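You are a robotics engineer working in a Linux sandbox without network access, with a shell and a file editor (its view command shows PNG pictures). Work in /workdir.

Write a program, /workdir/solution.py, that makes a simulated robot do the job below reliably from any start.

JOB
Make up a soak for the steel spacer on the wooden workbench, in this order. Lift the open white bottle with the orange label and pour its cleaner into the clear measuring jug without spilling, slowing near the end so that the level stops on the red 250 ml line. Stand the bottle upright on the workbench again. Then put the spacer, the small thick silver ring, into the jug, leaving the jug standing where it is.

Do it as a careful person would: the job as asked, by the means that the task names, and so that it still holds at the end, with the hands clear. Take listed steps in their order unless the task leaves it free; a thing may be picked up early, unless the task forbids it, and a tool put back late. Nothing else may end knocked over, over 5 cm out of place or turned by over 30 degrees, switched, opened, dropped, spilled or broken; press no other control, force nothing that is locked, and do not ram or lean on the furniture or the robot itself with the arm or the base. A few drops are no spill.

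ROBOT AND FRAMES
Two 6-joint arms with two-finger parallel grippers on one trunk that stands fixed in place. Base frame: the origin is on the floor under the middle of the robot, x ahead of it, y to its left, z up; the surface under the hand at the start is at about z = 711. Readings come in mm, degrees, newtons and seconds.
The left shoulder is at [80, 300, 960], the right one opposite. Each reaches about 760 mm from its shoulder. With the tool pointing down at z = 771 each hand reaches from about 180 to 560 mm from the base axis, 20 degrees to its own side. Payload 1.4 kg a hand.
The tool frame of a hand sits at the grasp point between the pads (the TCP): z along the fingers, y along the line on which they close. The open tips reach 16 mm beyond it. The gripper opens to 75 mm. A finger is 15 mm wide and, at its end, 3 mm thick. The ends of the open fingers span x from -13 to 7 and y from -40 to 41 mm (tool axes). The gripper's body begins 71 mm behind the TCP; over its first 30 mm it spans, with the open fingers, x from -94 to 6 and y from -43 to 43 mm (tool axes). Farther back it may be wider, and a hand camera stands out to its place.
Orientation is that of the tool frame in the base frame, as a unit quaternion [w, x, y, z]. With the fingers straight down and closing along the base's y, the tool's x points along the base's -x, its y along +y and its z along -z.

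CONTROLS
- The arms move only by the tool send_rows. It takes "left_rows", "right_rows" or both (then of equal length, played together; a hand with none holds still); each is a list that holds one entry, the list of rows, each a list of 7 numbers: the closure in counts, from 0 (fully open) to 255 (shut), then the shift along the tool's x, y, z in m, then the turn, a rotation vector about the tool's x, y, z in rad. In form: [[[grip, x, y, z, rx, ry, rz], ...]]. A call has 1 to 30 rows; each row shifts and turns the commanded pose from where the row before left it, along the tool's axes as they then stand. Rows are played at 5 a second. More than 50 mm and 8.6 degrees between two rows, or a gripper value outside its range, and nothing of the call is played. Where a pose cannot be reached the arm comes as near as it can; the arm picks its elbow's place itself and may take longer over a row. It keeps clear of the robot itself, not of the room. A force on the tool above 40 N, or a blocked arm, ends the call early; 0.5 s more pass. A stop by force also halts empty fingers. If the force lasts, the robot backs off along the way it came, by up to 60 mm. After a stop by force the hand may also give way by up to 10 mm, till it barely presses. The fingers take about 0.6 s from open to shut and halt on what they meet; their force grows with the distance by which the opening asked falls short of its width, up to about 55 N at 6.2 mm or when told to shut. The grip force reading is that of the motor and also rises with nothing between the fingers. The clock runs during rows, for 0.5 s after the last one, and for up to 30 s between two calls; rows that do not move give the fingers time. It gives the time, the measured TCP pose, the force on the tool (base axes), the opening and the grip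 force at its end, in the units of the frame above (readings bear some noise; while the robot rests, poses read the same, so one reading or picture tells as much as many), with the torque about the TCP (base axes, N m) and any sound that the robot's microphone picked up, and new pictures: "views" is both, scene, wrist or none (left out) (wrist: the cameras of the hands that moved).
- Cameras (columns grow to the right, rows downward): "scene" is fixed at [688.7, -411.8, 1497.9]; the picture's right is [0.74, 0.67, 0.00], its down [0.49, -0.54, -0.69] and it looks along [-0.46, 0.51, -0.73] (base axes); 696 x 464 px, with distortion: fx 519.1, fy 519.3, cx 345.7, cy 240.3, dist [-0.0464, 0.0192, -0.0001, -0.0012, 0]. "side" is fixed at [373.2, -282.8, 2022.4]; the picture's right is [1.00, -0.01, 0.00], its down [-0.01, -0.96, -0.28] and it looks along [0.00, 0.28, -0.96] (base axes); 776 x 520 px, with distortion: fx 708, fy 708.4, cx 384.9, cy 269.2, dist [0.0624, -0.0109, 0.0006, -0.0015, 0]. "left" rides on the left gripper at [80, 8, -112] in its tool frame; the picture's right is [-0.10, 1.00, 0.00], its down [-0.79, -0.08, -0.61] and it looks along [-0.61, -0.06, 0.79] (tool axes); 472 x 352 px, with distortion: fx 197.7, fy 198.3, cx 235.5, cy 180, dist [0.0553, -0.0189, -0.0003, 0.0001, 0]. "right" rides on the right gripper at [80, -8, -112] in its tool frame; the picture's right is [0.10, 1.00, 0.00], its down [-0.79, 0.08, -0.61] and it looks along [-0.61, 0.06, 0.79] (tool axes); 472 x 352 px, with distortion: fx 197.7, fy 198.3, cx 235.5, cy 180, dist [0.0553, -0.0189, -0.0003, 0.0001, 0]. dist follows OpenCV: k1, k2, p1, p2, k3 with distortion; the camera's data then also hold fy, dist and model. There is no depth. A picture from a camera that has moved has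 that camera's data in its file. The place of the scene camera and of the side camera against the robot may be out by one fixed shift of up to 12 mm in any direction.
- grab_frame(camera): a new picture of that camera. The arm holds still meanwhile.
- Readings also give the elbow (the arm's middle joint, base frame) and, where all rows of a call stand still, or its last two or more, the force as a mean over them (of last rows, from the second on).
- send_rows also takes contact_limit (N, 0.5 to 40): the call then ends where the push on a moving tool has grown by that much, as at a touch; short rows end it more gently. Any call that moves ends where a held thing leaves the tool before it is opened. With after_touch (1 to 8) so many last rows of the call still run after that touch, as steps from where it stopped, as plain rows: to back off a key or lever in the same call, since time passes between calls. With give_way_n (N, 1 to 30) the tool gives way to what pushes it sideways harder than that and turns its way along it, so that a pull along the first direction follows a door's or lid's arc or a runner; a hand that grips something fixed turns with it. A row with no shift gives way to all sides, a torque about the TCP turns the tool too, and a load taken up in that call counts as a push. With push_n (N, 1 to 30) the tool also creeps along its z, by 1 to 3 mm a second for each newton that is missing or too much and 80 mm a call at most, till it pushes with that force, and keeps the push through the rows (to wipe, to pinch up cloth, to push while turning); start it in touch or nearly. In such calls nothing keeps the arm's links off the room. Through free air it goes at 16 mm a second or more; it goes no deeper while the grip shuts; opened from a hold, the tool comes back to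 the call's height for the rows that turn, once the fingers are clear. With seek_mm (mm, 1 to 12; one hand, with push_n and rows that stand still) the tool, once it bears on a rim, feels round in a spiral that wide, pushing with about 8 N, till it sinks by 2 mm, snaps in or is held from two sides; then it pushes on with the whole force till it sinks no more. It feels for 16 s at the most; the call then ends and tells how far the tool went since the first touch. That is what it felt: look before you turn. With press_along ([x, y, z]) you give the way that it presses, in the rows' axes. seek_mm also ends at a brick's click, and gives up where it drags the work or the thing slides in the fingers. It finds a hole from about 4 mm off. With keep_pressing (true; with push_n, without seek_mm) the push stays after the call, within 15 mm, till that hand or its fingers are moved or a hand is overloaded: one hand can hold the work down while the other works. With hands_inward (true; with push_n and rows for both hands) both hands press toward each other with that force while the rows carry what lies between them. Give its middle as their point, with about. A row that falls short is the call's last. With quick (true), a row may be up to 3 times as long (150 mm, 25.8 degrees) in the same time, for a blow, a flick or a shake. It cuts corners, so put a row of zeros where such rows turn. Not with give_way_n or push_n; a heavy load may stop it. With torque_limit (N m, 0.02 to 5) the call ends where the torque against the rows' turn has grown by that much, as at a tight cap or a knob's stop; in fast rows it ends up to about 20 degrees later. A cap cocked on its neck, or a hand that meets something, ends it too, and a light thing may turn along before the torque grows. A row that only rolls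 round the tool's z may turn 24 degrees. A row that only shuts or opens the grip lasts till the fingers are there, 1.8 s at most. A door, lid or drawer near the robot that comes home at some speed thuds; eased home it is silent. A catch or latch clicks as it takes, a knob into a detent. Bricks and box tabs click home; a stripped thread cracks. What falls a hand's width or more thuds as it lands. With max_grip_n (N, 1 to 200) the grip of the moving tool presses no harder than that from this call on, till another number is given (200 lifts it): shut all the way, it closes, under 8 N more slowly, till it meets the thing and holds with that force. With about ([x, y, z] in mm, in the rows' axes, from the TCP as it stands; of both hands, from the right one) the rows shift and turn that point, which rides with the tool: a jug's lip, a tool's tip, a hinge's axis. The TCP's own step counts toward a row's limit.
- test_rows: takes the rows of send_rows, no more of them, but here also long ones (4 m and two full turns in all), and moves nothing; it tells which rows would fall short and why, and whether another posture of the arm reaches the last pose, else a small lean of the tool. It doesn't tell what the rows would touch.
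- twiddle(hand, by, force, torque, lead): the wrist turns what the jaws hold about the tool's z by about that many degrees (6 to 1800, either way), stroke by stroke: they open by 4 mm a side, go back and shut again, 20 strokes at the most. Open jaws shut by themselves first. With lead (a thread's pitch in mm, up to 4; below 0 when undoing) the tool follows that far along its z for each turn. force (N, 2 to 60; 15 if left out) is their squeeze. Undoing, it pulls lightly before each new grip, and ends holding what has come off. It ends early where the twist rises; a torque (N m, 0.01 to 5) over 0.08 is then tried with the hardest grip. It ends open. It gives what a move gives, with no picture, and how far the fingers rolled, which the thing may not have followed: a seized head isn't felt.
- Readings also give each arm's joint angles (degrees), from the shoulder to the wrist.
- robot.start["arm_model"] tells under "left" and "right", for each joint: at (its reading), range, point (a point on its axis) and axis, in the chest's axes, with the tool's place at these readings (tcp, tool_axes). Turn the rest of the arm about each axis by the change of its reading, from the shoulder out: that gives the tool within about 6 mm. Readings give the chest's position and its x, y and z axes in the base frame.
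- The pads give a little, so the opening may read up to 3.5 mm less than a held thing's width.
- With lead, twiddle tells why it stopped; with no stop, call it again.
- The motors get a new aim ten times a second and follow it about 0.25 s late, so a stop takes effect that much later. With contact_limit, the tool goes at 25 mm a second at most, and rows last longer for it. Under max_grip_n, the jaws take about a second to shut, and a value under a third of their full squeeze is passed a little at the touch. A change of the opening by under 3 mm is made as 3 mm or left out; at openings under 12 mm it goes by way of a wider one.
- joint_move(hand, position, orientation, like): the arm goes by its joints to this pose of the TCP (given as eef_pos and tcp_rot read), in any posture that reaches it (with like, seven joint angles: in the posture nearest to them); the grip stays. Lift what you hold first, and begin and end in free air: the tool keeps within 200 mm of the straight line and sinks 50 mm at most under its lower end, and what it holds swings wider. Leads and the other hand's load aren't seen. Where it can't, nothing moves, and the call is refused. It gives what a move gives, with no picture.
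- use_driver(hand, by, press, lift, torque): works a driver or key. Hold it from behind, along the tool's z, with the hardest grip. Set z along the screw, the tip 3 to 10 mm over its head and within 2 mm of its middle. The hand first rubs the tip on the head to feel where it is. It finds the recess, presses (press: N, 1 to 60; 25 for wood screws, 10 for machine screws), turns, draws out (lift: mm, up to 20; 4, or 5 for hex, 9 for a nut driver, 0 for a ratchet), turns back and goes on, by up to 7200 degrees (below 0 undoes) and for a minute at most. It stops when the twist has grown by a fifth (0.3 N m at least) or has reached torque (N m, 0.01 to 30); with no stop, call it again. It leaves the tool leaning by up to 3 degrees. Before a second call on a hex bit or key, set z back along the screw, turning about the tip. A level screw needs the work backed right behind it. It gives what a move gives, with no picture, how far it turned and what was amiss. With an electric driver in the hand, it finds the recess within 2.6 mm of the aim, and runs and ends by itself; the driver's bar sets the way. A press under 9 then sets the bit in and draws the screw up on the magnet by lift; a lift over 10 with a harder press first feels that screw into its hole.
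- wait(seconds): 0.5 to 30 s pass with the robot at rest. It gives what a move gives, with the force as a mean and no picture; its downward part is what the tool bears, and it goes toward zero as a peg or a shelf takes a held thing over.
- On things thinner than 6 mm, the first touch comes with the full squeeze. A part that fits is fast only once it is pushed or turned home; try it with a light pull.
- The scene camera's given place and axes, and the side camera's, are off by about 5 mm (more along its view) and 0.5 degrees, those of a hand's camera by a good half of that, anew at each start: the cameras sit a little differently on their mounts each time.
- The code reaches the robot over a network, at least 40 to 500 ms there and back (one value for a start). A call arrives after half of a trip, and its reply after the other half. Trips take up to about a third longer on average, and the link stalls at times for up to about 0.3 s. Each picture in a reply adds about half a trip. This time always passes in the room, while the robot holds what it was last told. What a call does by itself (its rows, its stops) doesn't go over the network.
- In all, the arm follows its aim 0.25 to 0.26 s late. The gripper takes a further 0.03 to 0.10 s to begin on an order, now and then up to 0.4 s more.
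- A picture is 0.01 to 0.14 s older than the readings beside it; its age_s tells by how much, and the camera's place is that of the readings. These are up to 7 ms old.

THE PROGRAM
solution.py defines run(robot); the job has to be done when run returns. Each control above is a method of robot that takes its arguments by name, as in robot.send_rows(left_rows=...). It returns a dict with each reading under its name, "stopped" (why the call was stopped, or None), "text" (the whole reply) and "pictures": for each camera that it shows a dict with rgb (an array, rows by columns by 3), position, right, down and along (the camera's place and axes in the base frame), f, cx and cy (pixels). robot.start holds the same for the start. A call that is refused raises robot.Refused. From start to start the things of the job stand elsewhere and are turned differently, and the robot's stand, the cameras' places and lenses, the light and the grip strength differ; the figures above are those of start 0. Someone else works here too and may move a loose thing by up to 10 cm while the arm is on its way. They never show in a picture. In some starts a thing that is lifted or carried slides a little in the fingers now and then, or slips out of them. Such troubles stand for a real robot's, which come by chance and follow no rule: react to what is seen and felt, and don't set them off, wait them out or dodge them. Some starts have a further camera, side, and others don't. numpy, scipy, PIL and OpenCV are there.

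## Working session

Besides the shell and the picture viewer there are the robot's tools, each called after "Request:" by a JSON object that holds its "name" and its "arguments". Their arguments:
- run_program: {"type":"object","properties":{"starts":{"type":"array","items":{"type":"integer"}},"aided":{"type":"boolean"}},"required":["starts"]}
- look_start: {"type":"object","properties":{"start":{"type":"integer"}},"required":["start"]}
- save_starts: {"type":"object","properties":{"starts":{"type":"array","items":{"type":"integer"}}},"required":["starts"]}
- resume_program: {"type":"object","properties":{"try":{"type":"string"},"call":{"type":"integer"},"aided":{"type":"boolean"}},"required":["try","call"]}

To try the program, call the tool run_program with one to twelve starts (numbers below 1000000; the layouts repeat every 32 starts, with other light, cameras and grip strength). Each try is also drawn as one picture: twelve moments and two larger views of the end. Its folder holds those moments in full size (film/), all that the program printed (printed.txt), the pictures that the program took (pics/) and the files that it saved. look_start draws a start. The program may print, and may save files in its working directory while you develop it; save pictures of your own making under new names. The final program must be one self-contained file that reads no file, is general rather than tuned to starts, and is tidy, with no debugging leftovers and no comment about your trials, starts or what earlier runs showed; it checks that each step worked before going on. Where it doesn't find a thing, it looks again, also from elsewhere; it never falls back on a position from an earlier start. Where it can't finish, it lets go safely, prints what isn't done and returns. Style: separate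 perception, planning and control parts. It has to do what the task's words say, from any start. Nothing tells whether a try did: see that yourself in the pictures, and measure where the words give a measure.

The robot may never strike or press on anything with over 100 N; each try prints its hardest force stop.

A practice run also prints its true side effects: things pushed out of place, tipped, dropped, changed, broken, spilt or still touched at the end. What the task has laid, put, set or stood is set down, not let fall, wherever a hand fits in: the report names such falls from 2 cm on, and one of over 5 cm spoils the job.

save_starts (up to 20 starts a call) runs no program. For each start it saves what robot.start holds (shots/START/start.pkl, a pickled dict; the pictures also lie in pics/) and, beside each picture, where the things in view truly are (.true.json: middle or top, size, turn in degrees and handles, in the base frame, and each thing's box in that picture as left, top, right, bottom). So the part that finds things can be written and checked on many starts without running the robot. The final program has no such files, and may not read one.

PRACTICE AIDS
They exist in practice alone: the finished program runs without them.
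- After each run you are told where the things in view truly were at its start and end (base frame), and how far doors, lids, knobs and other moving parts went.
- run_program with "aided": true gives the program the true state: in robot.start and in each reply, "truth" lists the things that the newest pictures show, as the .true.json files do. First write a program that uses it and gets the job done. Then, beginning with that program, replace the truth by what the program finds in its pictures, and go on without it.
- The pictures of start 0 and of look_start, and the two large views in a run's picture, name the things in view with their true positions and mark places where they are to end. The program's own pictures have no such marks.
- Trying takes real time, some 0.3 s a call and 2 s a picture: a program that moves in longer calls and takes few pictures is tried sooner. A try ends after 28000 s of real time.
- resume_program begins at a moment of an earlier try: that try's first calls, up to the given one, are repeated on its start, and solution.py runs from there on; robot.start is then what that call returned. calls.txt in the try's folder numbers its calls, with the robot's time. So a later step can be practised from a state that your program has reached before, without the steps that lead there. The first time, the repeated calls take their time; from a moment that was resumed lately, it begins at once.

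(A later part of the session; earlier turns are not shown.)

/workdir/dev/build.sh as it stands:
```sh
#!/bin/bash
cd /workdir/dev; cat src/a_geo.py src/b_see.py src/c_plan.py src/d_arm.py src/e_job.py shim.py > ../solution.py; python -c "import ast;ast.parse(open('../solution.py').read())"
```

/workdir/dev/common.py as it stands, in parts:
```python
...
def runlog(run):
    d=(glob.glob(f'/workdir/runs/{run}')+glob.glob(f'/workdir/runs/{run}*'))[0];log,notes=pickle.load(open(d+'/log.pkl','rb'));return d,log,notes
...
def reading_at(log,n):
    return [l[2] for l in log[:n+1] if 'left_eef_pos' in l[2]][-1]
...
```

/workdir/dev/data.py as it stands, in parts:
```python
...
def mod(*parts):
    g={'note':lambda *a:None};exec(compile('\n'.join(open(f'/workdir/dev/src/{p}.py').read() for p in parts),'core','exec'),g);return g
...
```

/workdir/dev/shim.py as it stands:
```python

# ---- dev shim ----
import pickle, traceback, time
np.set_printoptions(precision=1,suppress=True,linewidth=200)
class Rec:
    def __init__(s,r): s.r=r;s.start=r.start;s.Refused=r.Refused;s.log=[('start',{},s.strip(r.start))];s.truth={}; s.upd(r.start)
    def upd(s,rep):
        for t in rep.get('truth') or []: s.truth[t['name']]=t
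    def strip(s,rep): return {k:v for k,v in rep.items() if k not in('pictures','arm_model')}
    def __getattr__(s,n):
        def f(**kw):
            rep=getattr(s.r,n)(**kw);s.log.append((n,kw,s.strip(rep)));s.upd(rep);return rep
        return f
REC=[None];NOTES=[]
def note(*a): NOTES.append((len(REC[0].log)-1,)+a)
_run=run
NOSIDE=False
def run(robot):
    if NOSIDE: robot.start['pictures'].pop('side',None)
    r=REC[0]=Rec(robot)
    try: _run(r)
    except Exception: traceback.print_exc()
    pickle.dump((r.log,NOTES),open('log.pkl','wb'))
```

View /workdir/v/b.png

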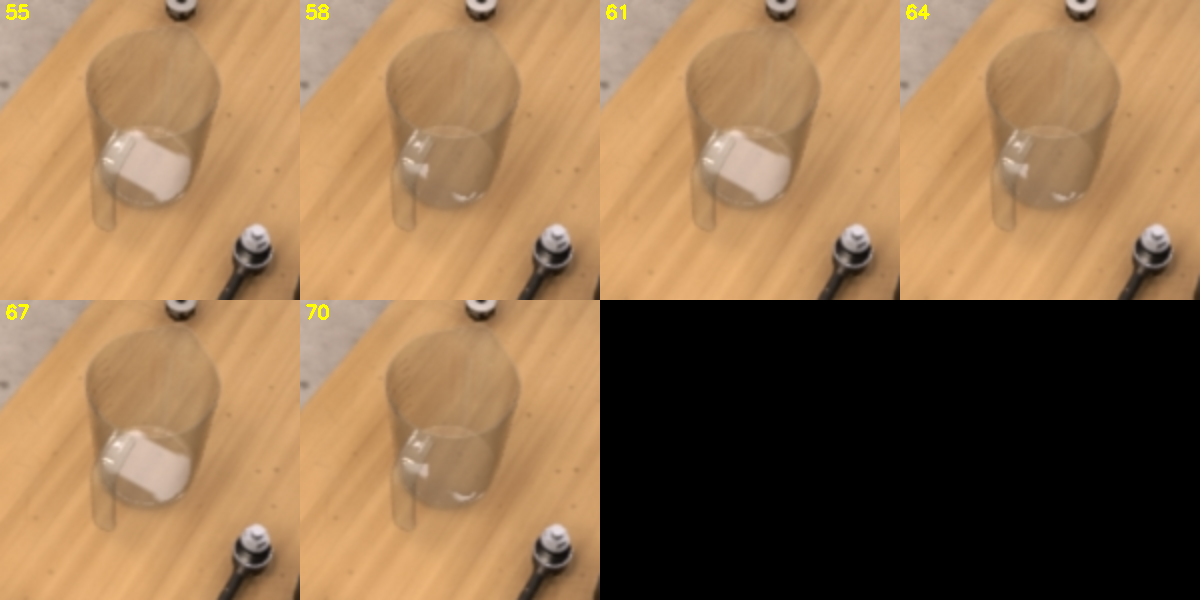

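View /workdir/v/a.png

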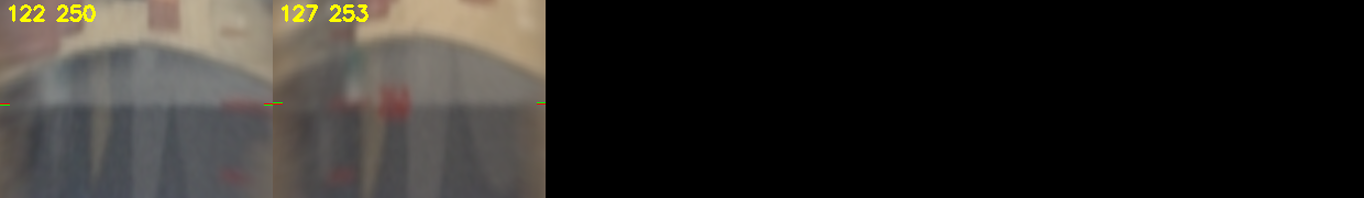

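```bash
cd /workdir/dev; bash build.sh; cat x_fault.py >> ../solution.py; echo "MODES=('swing','off')" >> ../solution.py
```

```text
(no output)
```

Request:
{"name": "run_program", "arguments": {"starts": [105,116,128,129], "aided": true}}

```text
start 105: the program ran to its end; ended at 359 s after 266 calls; force stops 0; side effects: none; picture: runs/030_start105/film.png
truly, at the start (base frame, mm): bath cleaner bottle middle [337.0, -278.0, 835.0], turned -116.0 degrees; measuring jug middle [460.0, 33.0, 783.0], turned -21.0 degrees; wooden workbench top [660.0, -137.0, 711.0], turned -90.0 degrees; thick steel spacer middle [403.0, 172.0, 720.0], turned 21.0 degrees; lid middle [500.0, -430.0, 723.0], turned -90.0 degrees; red bar bush middle [610.0, -310.0, 733.0], turned -90.0 degrees; red bar bush middle [620.0, -400.0, 733.0], turned -90.0 degrees; red test probe middle [600.0, 453.0, 722.0], turned 90.0 degrees; two-core probe lead middle [668.0, 293.0, 714.0]; short end link nut middle [665.0, -160.0, 759.0], turned 90.0 degrees; long end link middle [600.0, -106.0, 742.0], turned -90.0 degrees; short end link middle [665.0, -84.0, 742.0], turned 90.0 degrees; long end link nut middle [600.0, -5.0, 759.0], turned -90.0 degrees; test supply power key middle [755.0, 374.0, 738.0], slid to -0.0 (shut 0.0, open 2.0); grease tub lid middle [730.0, -480.0, 760.0], turned -90.0 degrees; grease tub middle [730.0, -480.0, 736.0], turned -90.0 degrees
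truly, at the end (base frame, mm): bath cleaner bottle middle [347.0, -283.0, 835.0], turned -136.0 degrees; measuring jug middle [460.0, 33.0, 783.0], turned -21.0 degrees; wooden workbench top [660.0, -137.0, 711.0], turned -90.0 degrees; thick steel spacer middle [439.0, 44.0, 724.0], turned 58.0 degrees; lid middle [500.0, -430.0, 723.0], turned -90.0 degrees; vice jaw middle [310.0, -720.0, 781.0], slid to 0.0 (shut 0.0, open 80.0); vice screw bar middle [235.0, -720.0, 757.0], turned to 0.0 degrees (shut 0.0, open 200.0); red test probe middle [600.0, 453.0, 722.0], turned 90.0 degrees; red bar bush middle [620.0, -400.0, 733.0], turned -90.0 degrees; red bar bush middle [610.0, -310.0, 733.0], turned -90.0 degrees
truly, parts that move: test supply power key slides from 0 (shut) to 2 (open) mm: -0 at the start, -0 to -0 on the way, -0 at the end; vice jaw slides from 0 (shut) to 80 (open) mm: 0 at the start, 0 to 0 on the way, 0 at the end; vice screw bar turns from 0 (shut) to 200 (open) degrees: 0 at the start, 0 to 0 on the way, 0 at the end; parts scale tare button slides from 0 (shut) to 2 (open) mm: -0 at the start, -0 to -0 on the way, -0 at the end; parts bath run key slides from 0 (shut) to 2 (open) mm: -0 at the start, -0 to -0 on the way, -0 at the end
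inject off bottle 164 80
Starting the step again: the bottle is not seen where it was.
inject off jug 344 41
inject swing 12
The jug holds 254 ml.
inject off jug 254 64
inject off spacer 338 65
Starting the step again: the spacer is not seen where it was.

start 116: the program ran to its end; ended at 447 s after 346 calls; force stops 0; side effects: none; picture: runs/030_start116/film.png
truly, at the start (base frame, mm): bath cleaner bottle middle [439.0, -302.0, 835.0], turned -8.0 degrees; measuring jug middle [465.0, -13.0, 783.0], turned 33.0 degrees; wooden workbench top [660.0, -137.0, 711.0], turned -90.0 degrees; thick steel spacer middle [334.0, 126.0, 720.0], turned -167.0 degrees; vice jaw middle [310.0, -720.0, 781.0], slid to 0.0 (shut 0.0, open 80.0); vice screw bar middle [235.0, -720.0, 757.0], turned to 0.0 degrees (shut 0.0, open 200.0); lid middle [500.0, -430.0, 723.0], turned -90.0 degrees; red test probe middle [600.0, 453.0, 722.0], turned 90.0 degrees; two-core probe lead middle [668.0, 293.0, 714.0]; steel parts dish middle [590.0, -670.0, 732.0], turned -90.0 degrees; long end link nut middle [600.0, -5.0, 759.0], turned -90.0 degrees; test supply power key middle [755.0, 374.0, 738.0], slid to -0.0 (shut 0.0, open 2.0); red bar bush middle [620.0, -400.0, 733.0], turned -90.0 degrees; red bar bush middle [610.0, -310.0, 733.0], turned -90.0 degrees
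truly, at the end (base frame, mm): bath cleaner bottle middle [448.0, -302.0, 835.0], turned 45.0 degrees; measuring jug middle [465.0, -13.0, 783.0], turned 33.0 degrees; wooden workbench top [660.0, -137.0, 711.0], turned -90.0 degrees; thick steel spacer middle [444.0, -20.0, 724.0], turned -175.0 degrees; lid middle [500.0, -430.0, 723.0], turned -90.0 degrees; vice jaw middle [310.0, -720.0, 781.0], slid to 0.0 (shut 0.0, open 80.0); vice screw bar middle [235.0, -720.0, 757.0], turned to 0.0 degrees (shut 0.0, open 200.0); red test probe middle [600.0, 453.0, 722.0], turned 90.0 degrees; red bar bush middle [620.0, -400.0, 733.0], turned -90.0 degrees; red bar bush middle [610.0, -310.0, 733.0], turned -90.0 degrees
truly, parts that move: vice jaw slides from 0 (shut) to 80 (open) mm: 0 at the start, 0 to 0 on the way, 0 at the end; vice screw bar turns from 0 (shut) to 200 (open) degrees: 0 at the start, 0 to 0 on the way, 0 at the end; test supply power key slides from 0 (shut) to 2 (open) mm: -0 at the start, -0 to -0 on the way, -0 at the end; parts bath run key slides from 0 (shut) to 2 (open) mm: -0 at the start, -0 to -0 on the way, -0 at the end; parts scale tare button slides from 0 (shut) to 2 (open) mm: -0 at the start, -0 to -0 on the way, -0 at the end
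inject off bottle 52 79
Starting the step again: the bottle is not seen where it was.
inject off jug 220 64
inject swing -12
Starting the step again: the bottle does not seem to sit in the hand as it was taken.
The jug holds 255 ml.
inject off jug 176 69
inject off spacer 236 48
Starting the step again: the spacer is not seen where it was.

start 128: the program ran to its end; ended at 351 s after 308 calls; force stops 0; side effects: none; picture: runs/030_start128/film.png
truly, at the start (base frame, mm): bath cleaner bottle middle [382.0, -142.0, 835.0], turned 149.0 degrees; measuring jug middle [417.0, 23.0, 783.0], turned 179.0 degrees; wooden workbench top [610.0, -87.0, 711.0], turned -90.0 degrees; thick steel spacer middle [435.0, 157.0, 720.0], turned -100.0 degrees; lid middle [450.0, -380.0, 723.0], turned -90.0 degrees; red bar bush middle [560.0, -260.0, 733.0], turned -90.0 degrees; red bar bush middle [570.0, -350.0, 733.0], turned -90.0 degrees; two-core probe lead middle [618.0, 343.0, 714.0]; red test probe middle [550.0, 503.0, 722.0], turned 90.0 degrees; short end link nut middle [615.0, -110.0, 759.0], turned 90.0 degrees; long end link nut middle [550.0, 45.0, 759.0], turned -90.0 degrees; grease tub lid middle [680.0, -430.0, 760.0], turned -90.0 degrees; long end link middle [550.0, -56.0, 742.0], turned -90.0 degrees; grease tub middle [680.0, -430.0, 736.0], turned -90.0 degrees; short end link middle [615.0, -34.0, 742.0], turned 90.0 degrees; steel parts dish middle [540.0, -620.0, 732.0], turned -90.0 degrees
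truly, at the end (base frame, mm): bath cleaner bottle middle [400.0, -139.0, 835.0], turned 64.0 degrees; measuring jug middle [420.0, 22.0, 783.0], turned 176.0 degrees; wooden workbench top [610.0, -87.0, 711.0], turned -90.0 degrees; thick steel spacer middle [435.0, 16.0, 724.0], turned -67.0 degrees; lid middle [450.0, -380.0, 723.0], turned -90.0 degrees; vice jaw middle [260.0, -670.0, 781.0], slid to 0.0 (shut 0.0, open 80.0); vice screw bar middle [185.0, -670.0, 757.0], turned to 0.0 degrees (shut 0.0, open 200.0); red test probe middle [550.0, 503.0, 722.0], turned 90.0 degrees; red bar bush middle [570.0, -350.0, 733.0], turned -90.0 degrees; red bar bush middle [560.0, -260.0, 733.0], turned -90.0 degrees; steel parts dish middle [540.0, -620.0, 732.0], turned -90.0 degrees; two-core probe lead middle [618.0, 343.0, 714.0]
truly, parts that move: vice jaw slides from 0 (shut) to 80 (open) mm: 0 at the start, 0 to 0 on the way, 0 at the end; vice screw bar turns from 0 (shut) to 200 (open) degrees: 0 at the start, 0 to 0 on the way, 0 at the end; parts scale tare button slides from 0 (shut) to 2 (open) mm: -0 at the start, -0 to -0 on the way, -0 at the end; parts bath run key slides from 0 (shut) to 2 (open) mm: -0 at the start, -0 to -0 on the way, -0 at the end; test supply power key slides from 0 (shut) to 2 (open) mm: -0 at the start, -0 to -0 on the way, -0 at the end
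inject off bottle 285 66
inject off jug 1 56
inject swing -22
Starting the step again: the bottle does not seem to sit in the hand as it was taken.
The jug holds 258 ml.
inject off jug 264 33
inject off spacer 203 40

start 129: the program ran to its end; ended at 426 s after 246 calls; force stops 0; side effects: none; picture: runs/030_start129/film.png
truly, at the start (base frame, mm): bath cleaner bottle middle [345.0, -172.0, 835.0], turned 132.0 degrees; measuring jug middle [429.0, 64.0, 783.0], turned -72.0 degrees; wooden workbench top [660.0, -87.0, 711.0], turned -90.0 degrees; thick steel spacer middle [548.0, 218.0, 720.0], turned -32.0 degrees; lid middle [500.0, -380.0, 723.0], turned -90.0 degrees; red bar bush middle [610.0, -260.0, 733.0], turned -90.0 degrees; red bar bush middle [620.0, -350.0, 733.0], turned -90.0 degrees; two-core probe lead middle [668.0, 343.0, 714.0]; red test probe middle [600.0, 503.0, 722.0], turned 90.0 degrees; short end link nut middle [665.0, -110.0, 759.0], turned 90.0 degrees; long end link nut middle [600.0, 45.0, 759.0], turned -90.0 degrees; long end link middle [600.0, -56.0, 742.0], turned -90.0 degrees; grease tub lid middle [730.0, -430.0, 760.0], turned -90.0 degrees; grease tub middle [730.0, -430.0, 736.0], turned -90.0 degrees; vice jaw middle [310.0, -670.0, 781.0], slid to 0.0 (shut 0.0, open 80.0); short end link middle [665.0, -34.0, 742.0], turned 90.0 degrees
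truly, at the end (base frame, mm): bath cleaner bottle middle [353.0, -170.0, 835.0], turned 76.0 degrees; measuring jug middle [429.0, 64.0, 783.0], turned -72.0 degrees; wooden workbench top [660.0, -87.0, 711.0], turned -90.0 degrees; thick steel spacer middle [419.0, 81.0, 724.0], turned -22.0 degrees; vice jaw middle [310.0, -670.0, 781.0], slid to 0.0 (shut 0.0, open 80.0); lid middle [500.0, -380.0, 723.0], turned -90.0 degrees; vice screw bar middle [235.0, -670.0, 757.0], turned to 0.0 degrees (shut 0.0, open 200.0); red test probe middle [600.0, 503.0, 722.0], turned 90.0 degrees; red bar bush middle [620.0, -350.0, 733.0], turned -90.0 degrees; red bar bush middle [610.0, -260.0, 733.0], turned -90.0 degrees
truly, parts that move: vice jaw slides from 0 (shut) to 80 (open) mm: 0 at the start, 0 to 0 on the way, 0 at the end; vice screw bar turns from 0 (shut) to 200 (open) degrees: 0 at the start, 0 to 0 on the way, 0 at the end; test supply power key slides from 0 (shut) to 2 (open) mm: -0 at the start, -0 to -0 on the way, -0 at the end; parts scale tare button slides from 0 (shut) to 2 (open) mm: -0 at the start, -0 to -0 on the way, -0 at the end; parts bath run key slides from 0 (shut) to 2 (open) mm: -0 at the start, -0 to -0 on the way, -0 at the end
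inject off bottle 134 60
inject off jug 213 61
inject swing 12
The jug holds 245 ml.
inject off jug 346 55
inject off spacer 48 68
Starting the step again: the spacer is not seen where it was.
```

```bash
cd /workdir/dev; cat > t71.py <<'E'
from data import *;G=mod('a_geo','b_see','c_plan');globals().update(G)
for run in sys.argv[1].split(','):
    d,log,notes=runlog(run);last=None
    for i,(n,kw,r) in enumerate(log):
        t=[t for t in r.get('truth') or [] if t['name']=='measuring jug']
        if t:
            k=(t[0]['centre'],t[0]['yaw'],t[0].get('tilt'))
            if k!=last: rd=reading_at(log,i);print(run,i,rd['clock'],k,'L',rd['left_eef_pos'],'R',rd['right_eef_pos'],[m[1] for m in notes if abs(m[0]-i)<3])
            last=k
E
OMP_NUM_THREADS=1 python t71.py 030_start128,030_start105,030_start116,030_start129,024_start106,024_start111,024_start116
```

```text
030_start128 0 0.0 ([417.0, 23.0, 783.0], 179.0, 0) L [398.7, 303.0, 885.8] R [396.9, -300.3, 884.6] []
030_start128 299 341.0 ([417.0, 23.0, 784.0], 179.0, 0) L [439.0, 0.7, 825.3] R [309.6, -419.0, 1020.5] ['look']
030_start128 300 341.8 ([417.0, 22.0, 784.0], 180.0, 0) L [441.6, 1.3, 825.8] R [309.6, -419.0, 1020.6] ['bared']
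030_start128 304 344.4 ([420.0, 22.0, 783.0], 176.0, 0) L [441.0, 1.9, 824.1] R [309.6, -419.0, 1020.6] ['bared']
030_start105 0 0.0 ([460.0, 33.0, 783.0], -21.0, 0) L [398.1, 298.9, 886.1] R [400.1, -302.3, 885.0] []
030_start116 0 0.0 ([465.0, -13.0, 783.0], 33.0, 0) L [397.5, 302.9, 884.8] R [291.8, -568.9, 885.2] []
030_start129 0 0.0 ([429.0, 64.0, 783.0], -72.0, 0) L [393.7, 300.4, 889.7] R [397.9, -300.5, 884.0] []
030_start129 145 261.0 ([429.0, 64.0, 783.0], -71.0, 0) L [374.3, 210.8, 800.5] R [380.3, -71.4, 922.7] ['drift', 'pour', 'drift', 'pour', 'pour']
030_start129 146 263.1 ([429.0, 64.0, 783.0], -72.0, 0) L [374.2, 210.7, 800.5] R [380.6, -71.7, 922.5] ['drift', 'pour', 'pour']
024_start106 0 0.0 ([518.0, 79.0, 783.0], 18.0, 0) L [396.7, 298.2, 885.0] R [396.8, -302.9, 884.5] []
024_start106 265 265.0 ([519.0, 78.0, 783.0], 18.0, 0) L [506.3, 75.0, 821.3] R [309.8, -418.8, 1020.4] ['bared']
024_start111 0 0.0 ([456.0, -6.0, 783.0], 63.0, 0) L [397.1, 297.3, 884.8] R [495.2, -302.8, 873.6] []
024_start116 0 0.0 ([465.0, -13.0, 783.0], 33.0, 0) L [397.5, 302.9, 884.8] R [291.8, -568.9, 885.2] []
```

```bash
cd /workdir/dev; ls; ls src; wc -l src/*; cat build.sh; ls ../runs | tail -20
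```

```text
aim.pkl
bl2.pkl
blooks.pkl
build.sh
calib.py
common.py
data.py
dry.py
e1.py
e2.py
e3.py
e4.py
e5.py
exp.py
filled.pkl
fills.pkl
fitshape.py
held.pkl
jugavg.py
kin.py
lh0.pkl
lh1.pkl
mk.sh
pl.py
reach.py
sh.npy
shim.py
src
st.py
sub.py
t1.py
t10.py
t11.py
t12.py
t13.py
t14.py
t15.py
t16.py
t17.py
t18.py
t19.py
t2.py
t20.py
t21.py
t22.py
t23.py
t24.py
t25.py
t26.py
t27.py
t28.py
t29.py
t3.py
t30.py
t31.py
t32.py
t33.py
t34.py
t35.py
t36.py
t37.py
t38.py
t39.py
t4.py
t40.py
t41.py
t42.py
t43.py
t44.py
t45.py
t46.py
t47.py
t48.py
t49.py
t5.py
t50.py
t51.py
t52.py
t53.py
t54.py
t55.py
t56.py
t57.py
t58.py
t59.py
t6.py
t60.py
t61.py
t62.py
t63.py
t64.py
t65.py
t66.py
t67.py
t68.py
t69.py
t7.py
t70.py
t71.py
t8.py
t9.py
tl.py
vexp.py
vg.py
vheld.py
vis0.py
vlook.py
vpour.py
x_block.py
x_block2.py
x_fault.py
x_roll.py
a_geo.py
b_see.py
c_plan.py
d_arm.py
e_job.py
  172 src/a_geo.py
  767 src/b_see.py
  237 src/c_plan.py
  159 src/d_arm.py
  405 src/e_job.py
 1740 total
#!/bin/bash
cd /workdir/dev; cat src/a_geo.py src/b_see.py src/c_plan.py src/d_arm.py src/e_job.py shim.py > ../solution.py; python -c "import ast;ast.parse(open('../solution.py').read())"
024_start105
024_start106
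024_start111
024_start116
025_start105
026_start105
027_start105
028_start105
029_start105
029_start121
029_start122
029_start123
029_start124
029_start125
029_start126
029_start127
030_start105
030_start116
030_start128
030_start129
```

```bash
cd /workdir/dev; cat src/a_geo.py
```

```text
"""Pour 250 ml of cleaner into the jug, stand the bottle up again and put the spacer into the jug.

Lengths are in mm, angles in degrees and poses are 4 x 4 matrices in the robot's base frame.
The file has four parts: geometry, perception, planning and control.
"""
from collections import Counter, defaultdict
from copy import copy

import cv2
import numpy as np
from numpy.linalg import inv, norm
from scipy.spatial.transform import Rotation


class Trouble(Exception):
    """A step could not be done."""


# ======================================================================================
# Geometry and arm kinematics
# ======================================================================================

def shift(x=0.0, y=0.0, z=0.0):
    pose = np.eye(4)
    pose[:3, 3] = x, y, z
    return pose


def turn(x=0.0, y=0.0, z=0.0):
    """Rotation by the rotation vector (x, y, z)."""
    pose = np.eye(4)
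    pose[:3, :3] = cv2.Rodrigues(np.radians([x, y, z]))[0]
    return pose


def shift_each(vectors):
    poses = np.tile(np.eye(4), (len(vectors), 1, 1))
    poses[:, :3, 3] = vectors
    return poses


def turn_each(vectors):
    poses = np.tile(np.eye(4), (len(vectors), 1, 1))
    poses[:, :3, :3] = Rotation.from_rotvec(vectors, degrees=True).as_matrix()
    return poses


def twist(v):
    return shift(*v[:3]) @ turn(*v[3:])


def untwist(pose):
    return np.r_[pose[:3, 3], np.degrees(Rotation.from_matrix(pose[:3, :3]).as_rotvec())]


def apply(pose, points):
    return points @ pose[:3, :3].T + pose[:3, 3]


def apply_each(poses, points):
    return points @ poses[:, :3, :3].swapaxes(1, 2) + poses[:, None, :3, 3]


def box(low, high):
    return np.array([[x, y, z] for x in (low[0], high[0]) for y in (low[1], high[1]) for z in (low[2], high[2])], float)


def unit(v):
    return v / (norm(v, axis=-1, keepdims=True) + 1e-9)


def heading(v):
    return float(np.degrees(np.arctan2(v[1], v[0])))


def wrap(angle, period=360.0):
    return (angle + period / 2) % period - period / 2


def tilt_of(pose):
    return float(np.degrees(np.arccos(np.clip(pose[2, 2], -1, 1))))


def tool_pose(position, azimuth, pitch):
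    """The fingers head along azimuth, point pitch below level and close along a level line."""
    return shift(*position) @ turn(z=azimuth) @ turn(y=pitch + 90)


def distance(a, b):
    """Shift and turn between two poses."""
    step = untwist(inv(a) @ b)
    return norm(step[:3]), norm(step[3:])


def steps_to(a, b, mm, degrees, least=1):
    """The poses after equal steps from a to b, none longer than so many mm and degrees."""
    way = untwist(inv(a) @ b)
    count = int(np.ceil(max(norm(way[:3]) / mm, norm(way[3:]) / degrees, least, 1)))
    return [a @ twist(way * (index + 1) / count) for index in range(count)]


class Chain:
    """Kinematics of one arm: base turn, three parallel hinges, wrist yaw and wrist roll."""
    UPPER, FORE, WRIST, HAND, HAND_OFFSET, SHOULDER_OFFSET, ELBOW_BEND = 264.0, 252.3, 74.0, 166.0, 44.3, 20.0, -13.76
    LOW = np.array([-140, -80, 10, -80, -80, -110])
    HIGH = np.array([140, 110, 168, 80, 80, 110])

    def __init__(self, side):
        self.base = np.array([60.0, 300.0 if side == "left" else -300.0, 960.0])

    def radial(self, point):
        return heading(np.asarray(point)[:2] - self.base[:2])

    def joints(self, pose):
        """Joint angles for a tool pose; NaN where it is out of reach."""
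        x_axis, z_axis = pose[:3, 0], pose[:3, 2]
        wrist = pose[:3, 3] - self.HAND * z_axis - self.HAND_OFFSET * x_axis - self.base
        swing = np.arctan2(wrist[1], wrist[0])
        out = np.array([np.cos(swing), np.sin(swing), 0])
        yaw = np.arcsin(np.clip(z_axis @ [-out[1], out[0], 0], -1, 1))
        slope = np.arctan2(z_axis @ out, z_axis[2]) % (2 * np.pi)
        r = np.hypot(*wrist[:2]) - self.SHOULDER_OFFSET - self.WRIST * np.sin(slope)
        z = wrist[2] - self.WRIST * np.cos(slope)
        cos_elbow = (r * r + z * z - self.UPPER ** 2 - self.FORE ** 2) / (2 * self.UPPER * self.FORE)
        if abs(cos_elbow) >= 1:
            return np.full(6, np.nan)
        bend = np.arccos(cos_elbow)
        shoulder = np.arctan2(r, z) - np.arctan2(self.FORE * np.sin(bend), self.UPPER + self.FORE * cos_elbow)
        elbow = bend - np.radians(self.ELBOW_BEND)
        unrolled = np.cos(slope) * out - [0, 0, np.sin(slope)]
        roll = np.arctan2(x_axis @ np.cross(z_axis, unrolled), x_axis @ unrolled)
        return np.degrees([swing, shoulder, elbow, slope - shoulder - elbow, yaw, roll])

    def frames(self, q):
        """The frame of each joint, and last that of the tool."""
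        steps = [shift(*self.base) @ turn(z=q[0]),
                 shift(x=self.SHOULDER_OFFSET) @ turn(y=q[1]),
                 shift(z=self.UPPER) @ turn(y=q[2] + self.ELBOW_BEND),
                 shift(z=self.FORE) @ turn(y=q[3] - self.ELBOW_BEND),
                 shift(z=self.WRIST) @ turn(x=-q[4]),
                 turn(z=q[5]),
                 shift(self.HAND_OFFSET, 0, self.HAND)]
        frames = steps[:1]
        for step in steps[1:]:
            frames.append(frames[-1] @ step)
        return frames

    def margin(self, pose):
        """How far the nearest joint stays from its limit."""
        q = self.joints(pose)
        return -99.0 if np.isnan(q[0]) else float(np.minimum(q - self.LOW, self.HIGH - q).min())

    @staticmethod
    def hand_blocks(opening):
        """The corners of blocks that hold the hand's body, its camera and its fingers, in the tool frame."""
        half = opening / 2
        fingers = [np.r_[box([-8, side * half, 16], [7, side * (half + 4), 0]),
                         box([-70, side * half, -55], [7, side * (half + 26), -55])] for side in (-1, 1)]
        return [box([-95, -45, -115], [8, 45, -68]), box([0, -22, -130], [98, 22, -95])] + fingers

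    def blocks(self, pose, opening):
        """The corners of blocks that hold the whole arm."""
        frames = self.frames(self.joints(pose))
        links = [apply(frames[i], box([-48, -42, -40], [48, 42, length + 35]))
                 for i, length in ((1, self.UPPER), (2, self.FORE), (3, self.WRIST), (4, 30))]
        return links + [apply(pose, corners) for corners in self.hand_blocks(opening)]

    def weight_torques(self, q, point):
        """Joint torques (N m) from a weight of one newton that hangs at a point."""
        axes = [(0, 0, 1), (0, 1, 0), (0, 1, 0), (0, 1, 0), (-1, 0, 0), (0, 0, 1)]
        return np.array([(f[:3, :3] @ a) @ np.cross(point - f[:3, 3], [0, 0, -1e-3])
                         for f, a in zip(self.frames(q), axes)])
```

```bash
cd /workdir/dev; sed -n 1,400p src/b_see.py
```

```text
# ======================================================================================
# Perception
# ======================================================================================

BENCH = 711.0
RED, GREEN, BLUE, WARM, GREY, WHITE, ORANGE, CLEAR = range(8)


def ramp(value, low, high):
    return np.clip((value - low) / (high - low), 0, 1)


def level_off(value, half):
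    value = np.maximum(value, 0)
    return value / (value + half)


def without_specks(mask):
    return cv2.morphologyEx(mask.astype(np.uint8), cv2.MORPH_OPEN, np.ones((2, 2))) > 0


def colour_step(a, b):
    step = a[..., :3] - b[..., :3]
    return np.sqrt((step * step).sum(-1)) - 0.025


def light_step(a, b):
    return (a[..., GREEN] - b[..., GREEN]) / (a[..., GREEN] + b[..., GREEN] + 0.3)


def coolness(a):
    return ramp(a[..., WARM], 0.22, 0.08)


def wetness(a):
    """The liquid is blue from above and dull brown through the jug's wall, which mirrors the wood."""
    return ramp(a[..., WARM] + 0.5 * np.minimum(a[..., RED], 0.8), 0.72, 0.55)


def woodiness(a):
    return ramp(abs(a[..., WARM] - 0.5), 0.3, 0.2) * ramp(a[..., GREEN], 0.25, 0.4)


# Each kind of edge: its contrast from the inner and outer colour, and how well these colours suit it.
EDGE_KINDS = {
    "white": (lambda i, o: level_off(colour_step(i, o), 0.12),
              lambda i, o: np.maximum(i[..., WHITE], i[..., ORANGE] * (1 - o[..., WHITE]))),
    "label": (lambda i, o: level_off(i[..., WARM] - o[..., WARM], 0.2),
              lambda i, o: o[..., WHITE] * (0.3 + 0.7 * i[..., ORANGE])),
    "hole": (lambda i, o: level_off(light_step(o, i), 0.08), lambda i, o: o[..., WHITE] * (1 - i[..., ORANGE])),
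    "grey": (lambda i, o: level_off(colour_step(i, o), 0.12), lambda i, o: i[..., GREY]),
    "face": (lambda i, o: level_off(i[..., BLUE] - o[..., BLUE], 0.12), lambda i, o: i[..., WHITE]),
    "shade": (lambda i, o: level_off(light_step(o, i), 0.08), lambda i, o: 1 - o[..., GREY]),
    "tread": (lambda i, o: level_off(o[..., WARM] - i[..., WARM], 0.1),
              lambda i, o: ramp(i[..., WARM], 0.45, 0.3) * woodiness(o)),
    "glass": (lambda i, o: level_off(o[..., WARM] - i[..., WARM], 0.04),
              lambda i, o: ramp(i[..., WARM], 0.15, 0.25) * (1 - o[..., ORANGE])),
    "dark": (lambda i, o: level_off(o[..., GREEN] - i[..., GREEN], 0.15), lambda i, o: ramp(light_step(o, i), 0.1, 0.3)),
    "pool": (lambda i, o: level_off(o[..., RED] - i[..., RED], 0.1), lambda i, o: coolness(i) * (1 - coolness(o))),
    "wet": (lambda i, o: level_off(o[..., RED] - i[..., RED], 0.1), lambda i, o: wetness(i) * (1 - wetness(o))),
    "waterline": (lambda i, o: level_off(o[..., RED] - i[..., RED], 0.06),
                  lambda i, o: ramp(i[..., WARM], 0.0, -0.15) * coolness(o)),
}


class Picture:
    """A camera picture with its lens model and colour maps that are balanced on the bench's wood."""
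    WOOD = np.array([1.0, 0.81, 0.58])

    def __init__(self, data, fixed):
        self.fixed = fixed
        u, _, vt = np.linalg.svd(np.stack([data["right"], data["down"], data["along"]], 1))
        self.pose = shift(*data["position"])
        self.pose[:3, :3] = u @ vt
        self.focal = np.array([data["f"], data.get("fy", data["f"])])
        self.centre = np.array([data["cx"], data["cy"]])
        self.distortion = np.array(data.get("dist", np.zeros(5)))
        self.rgb = np.asarray(data["rgb"])
        self.size = np.array(self.rgb.shape[1::-1])
        self.maps = self._colour_maps()

    def _colour_maps(self):
        rgb = cv2.GaussianBlur(self.rgb.astype(np.float32), (0, 0), 0.6)
        sample = rgb[::4, ::4].reshape(-1, 3) + 1
        logs = np.log(sample)
        warm, tint = logs[:, 0] - logs[:, 2], logs[:, 0] - logs[:, 1]
        wood = sample[(warm > 0.5) & (warm < 1.25) & (tint > 0.2 * warm) & (tint < 0.55 * warm) & (sample[:, 0] > 60)]
        rgb *= self.WOOD / (np.median(wood, 0) if len(wood) > 100 else 180 * self.WOOD)
        warm = np.log((rgb[..., RED] + 0.06) / (rgb[..., BLUE] + 0.06))
        grey = ramp(abs(warm - 0.03), 0.42, 0.24)
        white = grey * ramp(rgb[..., GREEN], 0.25, 0.45)
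        clear = np.pad(np.ones(np.array(warm.shape) - 4, np.float32), 2)
        return np.dstack([rgb, warm, grey, white, ramp(warm, 0.65, 0.9), clear]).astype(np.float32)

    def project(self, points):
        """Pixels of points that are given in the camera's frame."""
        depth = np.maximum(points[..., 2], 5)
        x, y = np.clip(points[..., 0] / depth, -2, 2), np.clip(points[..., 1] / depth, -2, 2)
        k1, k2, p1, p2, k3 = self.distortion
        r = np.minimum(x * x + y * y, 2.6)
        gain = 1 + r * (k1 + r * (k2 + r * k3))
        return np.stack([x * gain + 2 * p1 * x * y + p2 * (r + 2 * x * x),
                         y * gain + 2 * p2 * x * y + p1 * (r + 2 * y * y)], -1) * self.focal + self.centre

    def nearest(self, pixels):
        column, row = np.moveaxis(np.clip(pixels + 0.5, 0, self.size - 1).astype(np.int32), -1, 0)
        return self.maps[row, column]

    def between(self, pixels):
        pixels = pixels.astype(np.float32)
        return cv2.remap(self.maps, pixels, None, cv2.INTER_LINEAR, borderMode=cv2.BORDER_REPLICATE)

    def patch(self, points, margin=0):
        """The pixels within the outline of these points (base frame)."""
        points, covered = apply(inv(self.pose), points), np.zeros(self.maps.shape[:2], np.uint8)
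        if points[:, 2].min() > 20:
            corners = cv2.convexHull(self.project(points).round().astype(np.int32))
            cv2.polylines(cv2.fillConvexPoly(covered, corners, 1), [corners], True, 1, max(2 * margin, 1))
        return covered > 0

    def hide(self, points):
        """Mark a part of the robot, given by points."""
        self.maps[self.patch(points, margin=2), CLEAR] = 0

    def hidden_share(self, points, blocks):
        """The share of these points that blocks in front of them would hide."""
        covered = np.any([self.patch(block) for block in blocks], 0)
        column, row = np.clip(self.project(apply(inv(self.pose), points)), 0, self.size - 1).astype(int).T
        return float(covered[row, column].mean())

    def news(self, earlier, points):
        """A copy that shows bare wood wherever nothing has changed since an earlier picture, except round the points."""
        change = cv2.blur(abs(self.maps - earlier.maps)[..., [GREEN, WARM]].sum(-1), (3, 3))
        kept = (cv2.dilate(change, np.ones((13, 13))) > 0.25) | self.patch(points, margin=6)
        picture = copy(self)
        picture.maps = np.where(kept[..., None], self.maps, np.r_[self.WOOD, 0.5, 0, 0, 0, 1].astype(np.float32))
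        return picture

    def outline(self, edges, seen):
        """Pixels and outward normals of edges whose frame lies at `seen` in the camera's frame."""
        points = apply(seen, edges.points)
        pixels = self.project(points)
        along = unit(self.project(points + 0.2 * edges.tangents @ seen[:3, :3].T) - pixels)
        normals = along[:, ::-1] * [1, -1]
        outward = self.project(points + 0.2 * edges.outward @ seen[:3, :3].T) - pixels
        return pixels, normals * np.sign((normals * outward).sum(-1, keepdims=True))

    def find_edges(self, edges, seen, reach):
        """Search along each normal; gives the found pixels, normals, strengths and which are in view."""
        pixels, normals = self.outline(edges, seen)
        steps = np.arange(-reach - 2.5, reach + 2.6, 0.5)
        colours = self.between(pixels[:, None] + normals[:, None] * steps[:, None])
        steps = steps[5:-5]
        contrast, suits = np.zeros((2, len(pixels), len(steps)))
        for kind, rows in edges.kinds():
            c = colours[rows]
            contrast[rows] = EDGE_KINDS[kind][0](c[:, 3:-7], c[:, 7:-3])
            suits[rows] = EDGE_KINDS[kind][1](c[:, :-10], c[:, 10:])
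        clear = (colours[:, :-10, CLEAR] > 0.9) & (colours[:, 10:, CLEAR] > 0.9)
        left, middle, right = contrast[:, :-2], contrast[:, 1:-1], contrast[:, 2:]
        strength = middle * (suits * clear)[:, 1:-1] * (middle >= left) * (middle >= right)
        best = np.arange(len(pixels)), (strength * np.exp(-(steps[1:-1] / reach) ** 2)).argmax(1)
        fine = 0.25 * (left - right)[best] / np.minimum((left - 2 * middle + right)[best], -1e-6)
        found = pixels + normals * (steps[1:-1][best[1]] + np.clip(fine, -0.25, 0.25))[:, None]
        return found, normals, strength[best], clear[:, len(steps) // 2]


class Edges:
    """Points on a thing's visible edges, each with a tangent, an outward direction and a kind."""

    def __init__(self, *parts):
        self.points, self.tangents, self.outward = (
            np.concatenate([np.broadcast_to(part[i], part[0].shape) for part in parts]).astype(float) for i in range(3))
        self.kind = np.concatenate([np.broadcast_to(part[3], len(part[0])) for part in parts])

    def moved(self, pose):
        turned = (vectors @ pose[:3, :3].T for vectors in (self.tangents, self.outward))
        return Edges((apply(pose, self.points), *turned, self.kind))

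    def kinds(self):
        return [(kind, self.kind == kind) for kind in np.unique(self.kind)]


class Loft:
    """An upright body, given by the half axes a and b of its rounded sections at heights z."""
    ROUND = True

    def __init__(self, z, a, b=None, squareness=2.0):
        self.z, self.a, self.b = np.array(z, float), a, a if b is None else b
        self.squareness = np.broadcast_to(squareness, len(z))

    def variants(self):
        """The looks that the thing may have in one and the same pose."""
        return [self]

    def section(self, z):
        return [np.interp(z, self.z, values) for values in (self.a, self.b, self.squareness)]

    def surface(self, z, angle):
        z, angle = np.broadcast_arrays(z, np.radians(angle))
        a, b, power = self.section(z)
        cos, sin = np.cos(angle), np.sin(angle)
        radius = (abs(cos) ** power + abs(sin) ** power) ** (-1 / power)
        return np.stack([a * radius * cos, b * radius * sin, z], -1)

    def hull(self, top=None):
        """Points all over the side, up to a height."""
        return self.surface(np.linspace(self.z[0], top or self.z[-1], 30)[:, None], np.arange(0, 360, 15)).reshape(-1, 3)

    def directions(self, z, angle):
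        """Unit vectors round the body, up along it and out of it."""
        around = unit(self.surface(z, angle + 1) - self.surface(z, angle - 1))
        up = unit(self.surface(z + 1, angle) - self.surface(z - 1, angle))
        return around, up, unit(np.cross(around, up))

    def covers(self, points, eye):
        """Whether the line of sight through each point passes through the body."""
        span = max(self.z[-1], 2 * max(self.a))
        line = points[:, None] + unit(points - eye)[:, None] * (span * np.linspace(-1, 1, 41) ** 3)[:, None]
        a, b, power = self.section(line[..., 2])
        inside = abs(line[..., 0] / a) ** power + abs(line[..., 1] / b) ** power < 1
        return (inside & (line[..., 2] > self.z[0]) & (line[..., 2] < self.z[-1])).any(1)

    def flanks(self, eye, kind, step):
        """Where the side turns away from the eye."""
        z, angle = np.meshgrid(np.arange(self.z[0] + step / 2, self.z[-1], step), np.linspace(0, 360, 49), indexing="ij")
        facing = ((self.surface(z, angle) - eye) * self.directions(z, angle)[2]).sum(-1)
        grid, crossings = np.stack([z, angle], -1), []
        for a, b in ((np.s_[:, :-1], np.s_[:, 1:]), (np.s_[:-1], np.s_[1:])):
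            change = facing[a] * facing[b] < 0
            share = facing[a][change] / (facing[a] - facing[b])[change]
            crossings.append(grid[a][change] + share[:, None] * (grid[b] - grid[a])[change])
        z, angle = np.concatenate(crossings).T
        points, out = self.surface(z, angle), self.directions(z, angle)[2]
        free = ~self.covers(points + 1.5 * out, eye)
        return points[free], unit(np.cross(out, points - eye))[free], out[free], kind

    def ring(self, eye, z, kind, count, inner_kind=None):
        """A section's edge: of `kind` where it is the outline, else of `inner_kind` or left out."""
        angle = np.arange(count) * 360 / count
        points, around = self.surface(z, angle), self.directions(z, angle)[0]
        out = unit(np.cross(around, points - eye))
        middle = [0, 0, self.z.mean() if inner_kind is None else z]
        out *= np.sign((out * (points - middle)).sum(-1, keepdims=True))
        kinds = np.where(self.covers(points + 1.5 * out, eye), inner_kind or "", kind)
        keep = kinds != ""
        return points[keep], around[keep], out[keep], kinds[keep]


class Bottle(Loft):
    """The bottle: x is its long axis, and its front label faces either way along y."""
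    NAME, TOP, ROUND = "bottle", 233.5, False
    least_match = 0.2

    def __init__(self, front=-90):
        self.labels = ((front, 58.4, 22.5, 145), (-front, 51.6, 24, 127))
        super().__init__([0, 3, 8, 20, 154, 164, 174, 184, 194, 204, 214, 222, 228, self.TOP],
                         [46.5, 48.5, 50, 50, 50, 48.3, 43.6, 37.6, 31.6, 25.4, 19.3, 16.8, 16.5, 16.5],
                         [27.5, 29.8, 31, 31, 31, 30.2, 27.5, 24, 22.9, 22.3, 19, 16.9, 16.5, 16.5],
                         [2.55] * 6 + [2.5, 2.42, 2.32, 2.23, 2.13, 2.06, 2, 2])

    def variants(self):
        return [Bottle(-90), Bottle(90)]

    def edges(self, eye, detail=1.0):
        parts = [self.flanks(eye, "white", 4 / detail), self.ring(eye, 0, "white", int(36 * detail))]
        if eye[2] > self.TOP + 10:
            parts.append(self.ring(eye, self.TOP, "grey", int(36 * detail), "hole"))
        else:
            parts.append(self.ring(eye, self.TOP, "white", int(36 * detail)))
        across, upward = np.linspace(-0.9, 0.9, int(12 * detail)), np.linspace(0.03, 0.97, int(20 * detail))
        for middle, half, low, high in self.labels:
            for sign in (-1, 1):
                for z, angle, level in ((high if sign > 0 else low, middle + half * across, True),
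                                        (low + (high - low) * upward, middle + half * sign, False)):
                    points = self.surface(z, angle)
                    around, up, out = self.directions(z, angle)
                    shown = (out * unit(eye - points)).sum(-1) > 0.35
                    tangent, outward = (around, up) if level else (up, around)
                    parts.append((points[shown], tangent[shown], sign * outward[shown], "label"))
        return Edges(*parts)

    def label_match(self, picture, pose):
        """How clearly orange gives way to white just where the labels' tops should be."""
        seen, steps, in_view = inv(picture.pose) @ pose, 0.8, 4.0
        for middle, half, _, high in self.labels:
            angle = middle + half * np.linspace(-0.97, 0.97, 30)
            sight = unit(inv(seen)[:3, 3] - self.surface(high, angle))
            angle = angle[(self.directions(high, angle)[2] * sight).sum(-1) > 0.15]
            under, over = (picture.nearest(picture.project(apply(seen, self.surface(high + np.c_[rises], angle))))
                           for rises in ([-2, -4, -6], [4, 6, 8]))
            clear = under[..., CLEAR] * over[..., CLEAR]
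            steps += (clear * over[..., WHITE] * level_off(under[..., WARM] - over[..., WARM], 0.2)).sum()
            in_view += clear.sum()
        return steps / in_view

    def patches(self, eye):
        near = heading(eye) + np.array([-45, 0, 45])
        core = Loft([0, 160, 205], [28, 28, 21])
        return [(core.surface(np.arange(40, 190, 20.0)[:, None], near).reshape(-1, 3),
                 lambda c: ramp(np.maximum(c[..., WHITE], c[..., ORANGE]).mean(1), 0.3, 0.8)),
                (core.surface(0, np.arange(0, 360, 30)) * 2.5, lambda c: ramp(woodiness(c).mean(1), 0.1, 0.35))]


class Pool(Loft):
    """The liquid in the jug, up to a level above the bench."""
    FLOOR, RADIUS, FLARE = 4.0, 48.0, 0.078

    def __init__(self, level):
        self.level = level
        super().__init__([self.FLOOR, level], [self.RADIUS, self.RADIUS + self.FLARE * (level - self.FLOOR)])

    def outline(self, eye, detail, kind="pool"):
        return [self.flanks(eye, kind, min(2.0 / detail, (self.level - self.FLOOR) / 2)),
                self.ring(eye, self.FLOOR, kind, int(120 * detail)), self.ring(eye, self.level, kind, int(80 * detail))]

    def waterline(self, eye, detail):
        near = heading(eye) + np.linspace(-65, 65, int(50 * detail))
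        return self.surface(self.level, near), self.directions(self.level, near)[0], [0, 0, 1], "waterline"

    def edges(self, eye, detail=1.0):
        return Edges(*self.outline(eye, detail), self.waterline(eye, detail))

    @property
    def volume(self):
        low, high = self.a
        return np.pi * (self.level - self.FLOOR) * (low * low + low * high + high * high) / 3000


class Surface(Pool):
    """The top of a pool alone."""

    def outline(self, eye, detail, kind="pool"):
        return [self.ring(eye, self.level, kind, int(80 * detail))]


class Jug(Loft):
    """The jug without its handle: empty, with a puddle of so many ml or with a pool in it."""
    NAME, TOP, HANDLE_REACH = "jug", 145.0, 101.0

    def __init__(self, pool=None, puddle=0.0):
        self.pool, self.puddle, self.least_match = pool, puddle, 0.15 if pool else 0.08
        super().__init__([0, self.TOP], [47.5, 59.5])

    def edges(self, eye, detail=1.0):
        count = int(60 * detail)
        foot = self.pool.outline(eye, detail / 2, "wet") if self.pool else [self.ring(eye, 1, "glass", count, "glass")]
        return Edges(self.flanks(eye, "glass", 5 / detail), self.ring(eye, self.TOP, "glass", count), *foot)

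    def patches(self, eye):
        def bare_floor(c):
            return np.max([ramp(abs(c[..., WARM] - 0.33), 0.2, 0.1) * ramp(c[..., GREEN], 0.3, 0.45),
                           0.7 * ramp(c[..., BLUE], 0.85, 1.0), ramp(c[..., WARM], 0.3, 0.2) * (self.puddle > 2)], 0)

        angle = np.arange(0, 360, 30)
        middle = self.surface(self.pool.level / 2 if self.pool else 3, angle) * [0.6, 0.6, 1]
        return [(middle, lambda c: (wetness(c) if self.pool else bare_floor(c)).mean(1)),
                (self.surface(0, angle) * 1.3, lambda c: ramp(c[..., WARM], 0.15, 0.3).mean(1))]


class Spacer(Loft):
    NAME, TOP = "spacer", 18.0
    BORE = Loft([0, TOP], [6.5, 6.5])
    least_match = 0.25

    def __init__(self):
        super().__init__([0, self.TOP], [17, 17])

    def edges(self, eye, detail=1.0):
        parts = [self.ring(eye, self.TOP, "face", int(40 * detail), "face"),
                 self.BORE.ring(eye, self.TOP, "hole", int(20 * detail), "hole")]
        if norm(eye[:2]) > 0.35 * eye[2]:
            parts += [self.flanks(eye, "shade", 5 / detail), self.ring(eye, 0, "shade", int(24 * detail))]
        return Edges(*parts)

    def patches(self, eye):
        angle = np.arange(0, 360, 30)
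        return [(self.surface(0, angle) * 1.9, lambda c: ramp(woodiness(c).mean(1), 0.1, 0.8)),
                (self.surface(self.TOP, angle) * [0.7, 0.7, 1], lambda c: c[..., WHITE].mean(1))]


class RolledSpacer(Spacer):
    """The spacer on its rim, with its bore along x. Its faces then mirror the wood: the tread and the bore show."""
    ROUND = False
    ROLLED = shift(z=17) @ turn(y=90) @ shift(z=-Spacer.TOP / 2)
    least_match = 0.15

    def edges(self, eye, detail=1.0):
        eye = apply(inv(self.ROLLED), eye)
        angle = heading(eye) + np.arange(-80, 81, 8 / detail)
        rims = [(self.surface(z, angle), self.directions(z, angle)[0], [0, 0, out], "tread")
                for z, out in ((0, -1), (self.TOP, 1))]
        bore = self.BORE.ring(eye, self.TOP * (eye[2] > 0), "tread", int(16 * detail), "tread")
        return Edges(*rims, bore, self.flanks(eye, "tread", 4 / detail)).moved(self.ROLLED)

    def patches(self, eye):
        core = Loft([11, 30], [7, 7]).surface(np.array([[17], [24], [30]]), np.arange(0, 360, 45)).reshape(-1, 3)
        return [(self.surface(0, np.arange(0, 360, 30)) * 2.5, lambda c: ramp(woodiness(c).mean(1), 0.3, 0.9)),
                (core, lambda c: ramp(ramp(c[..., WARM], 0.4, 0.25).mean(1), 0.1, 0.45))]
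```

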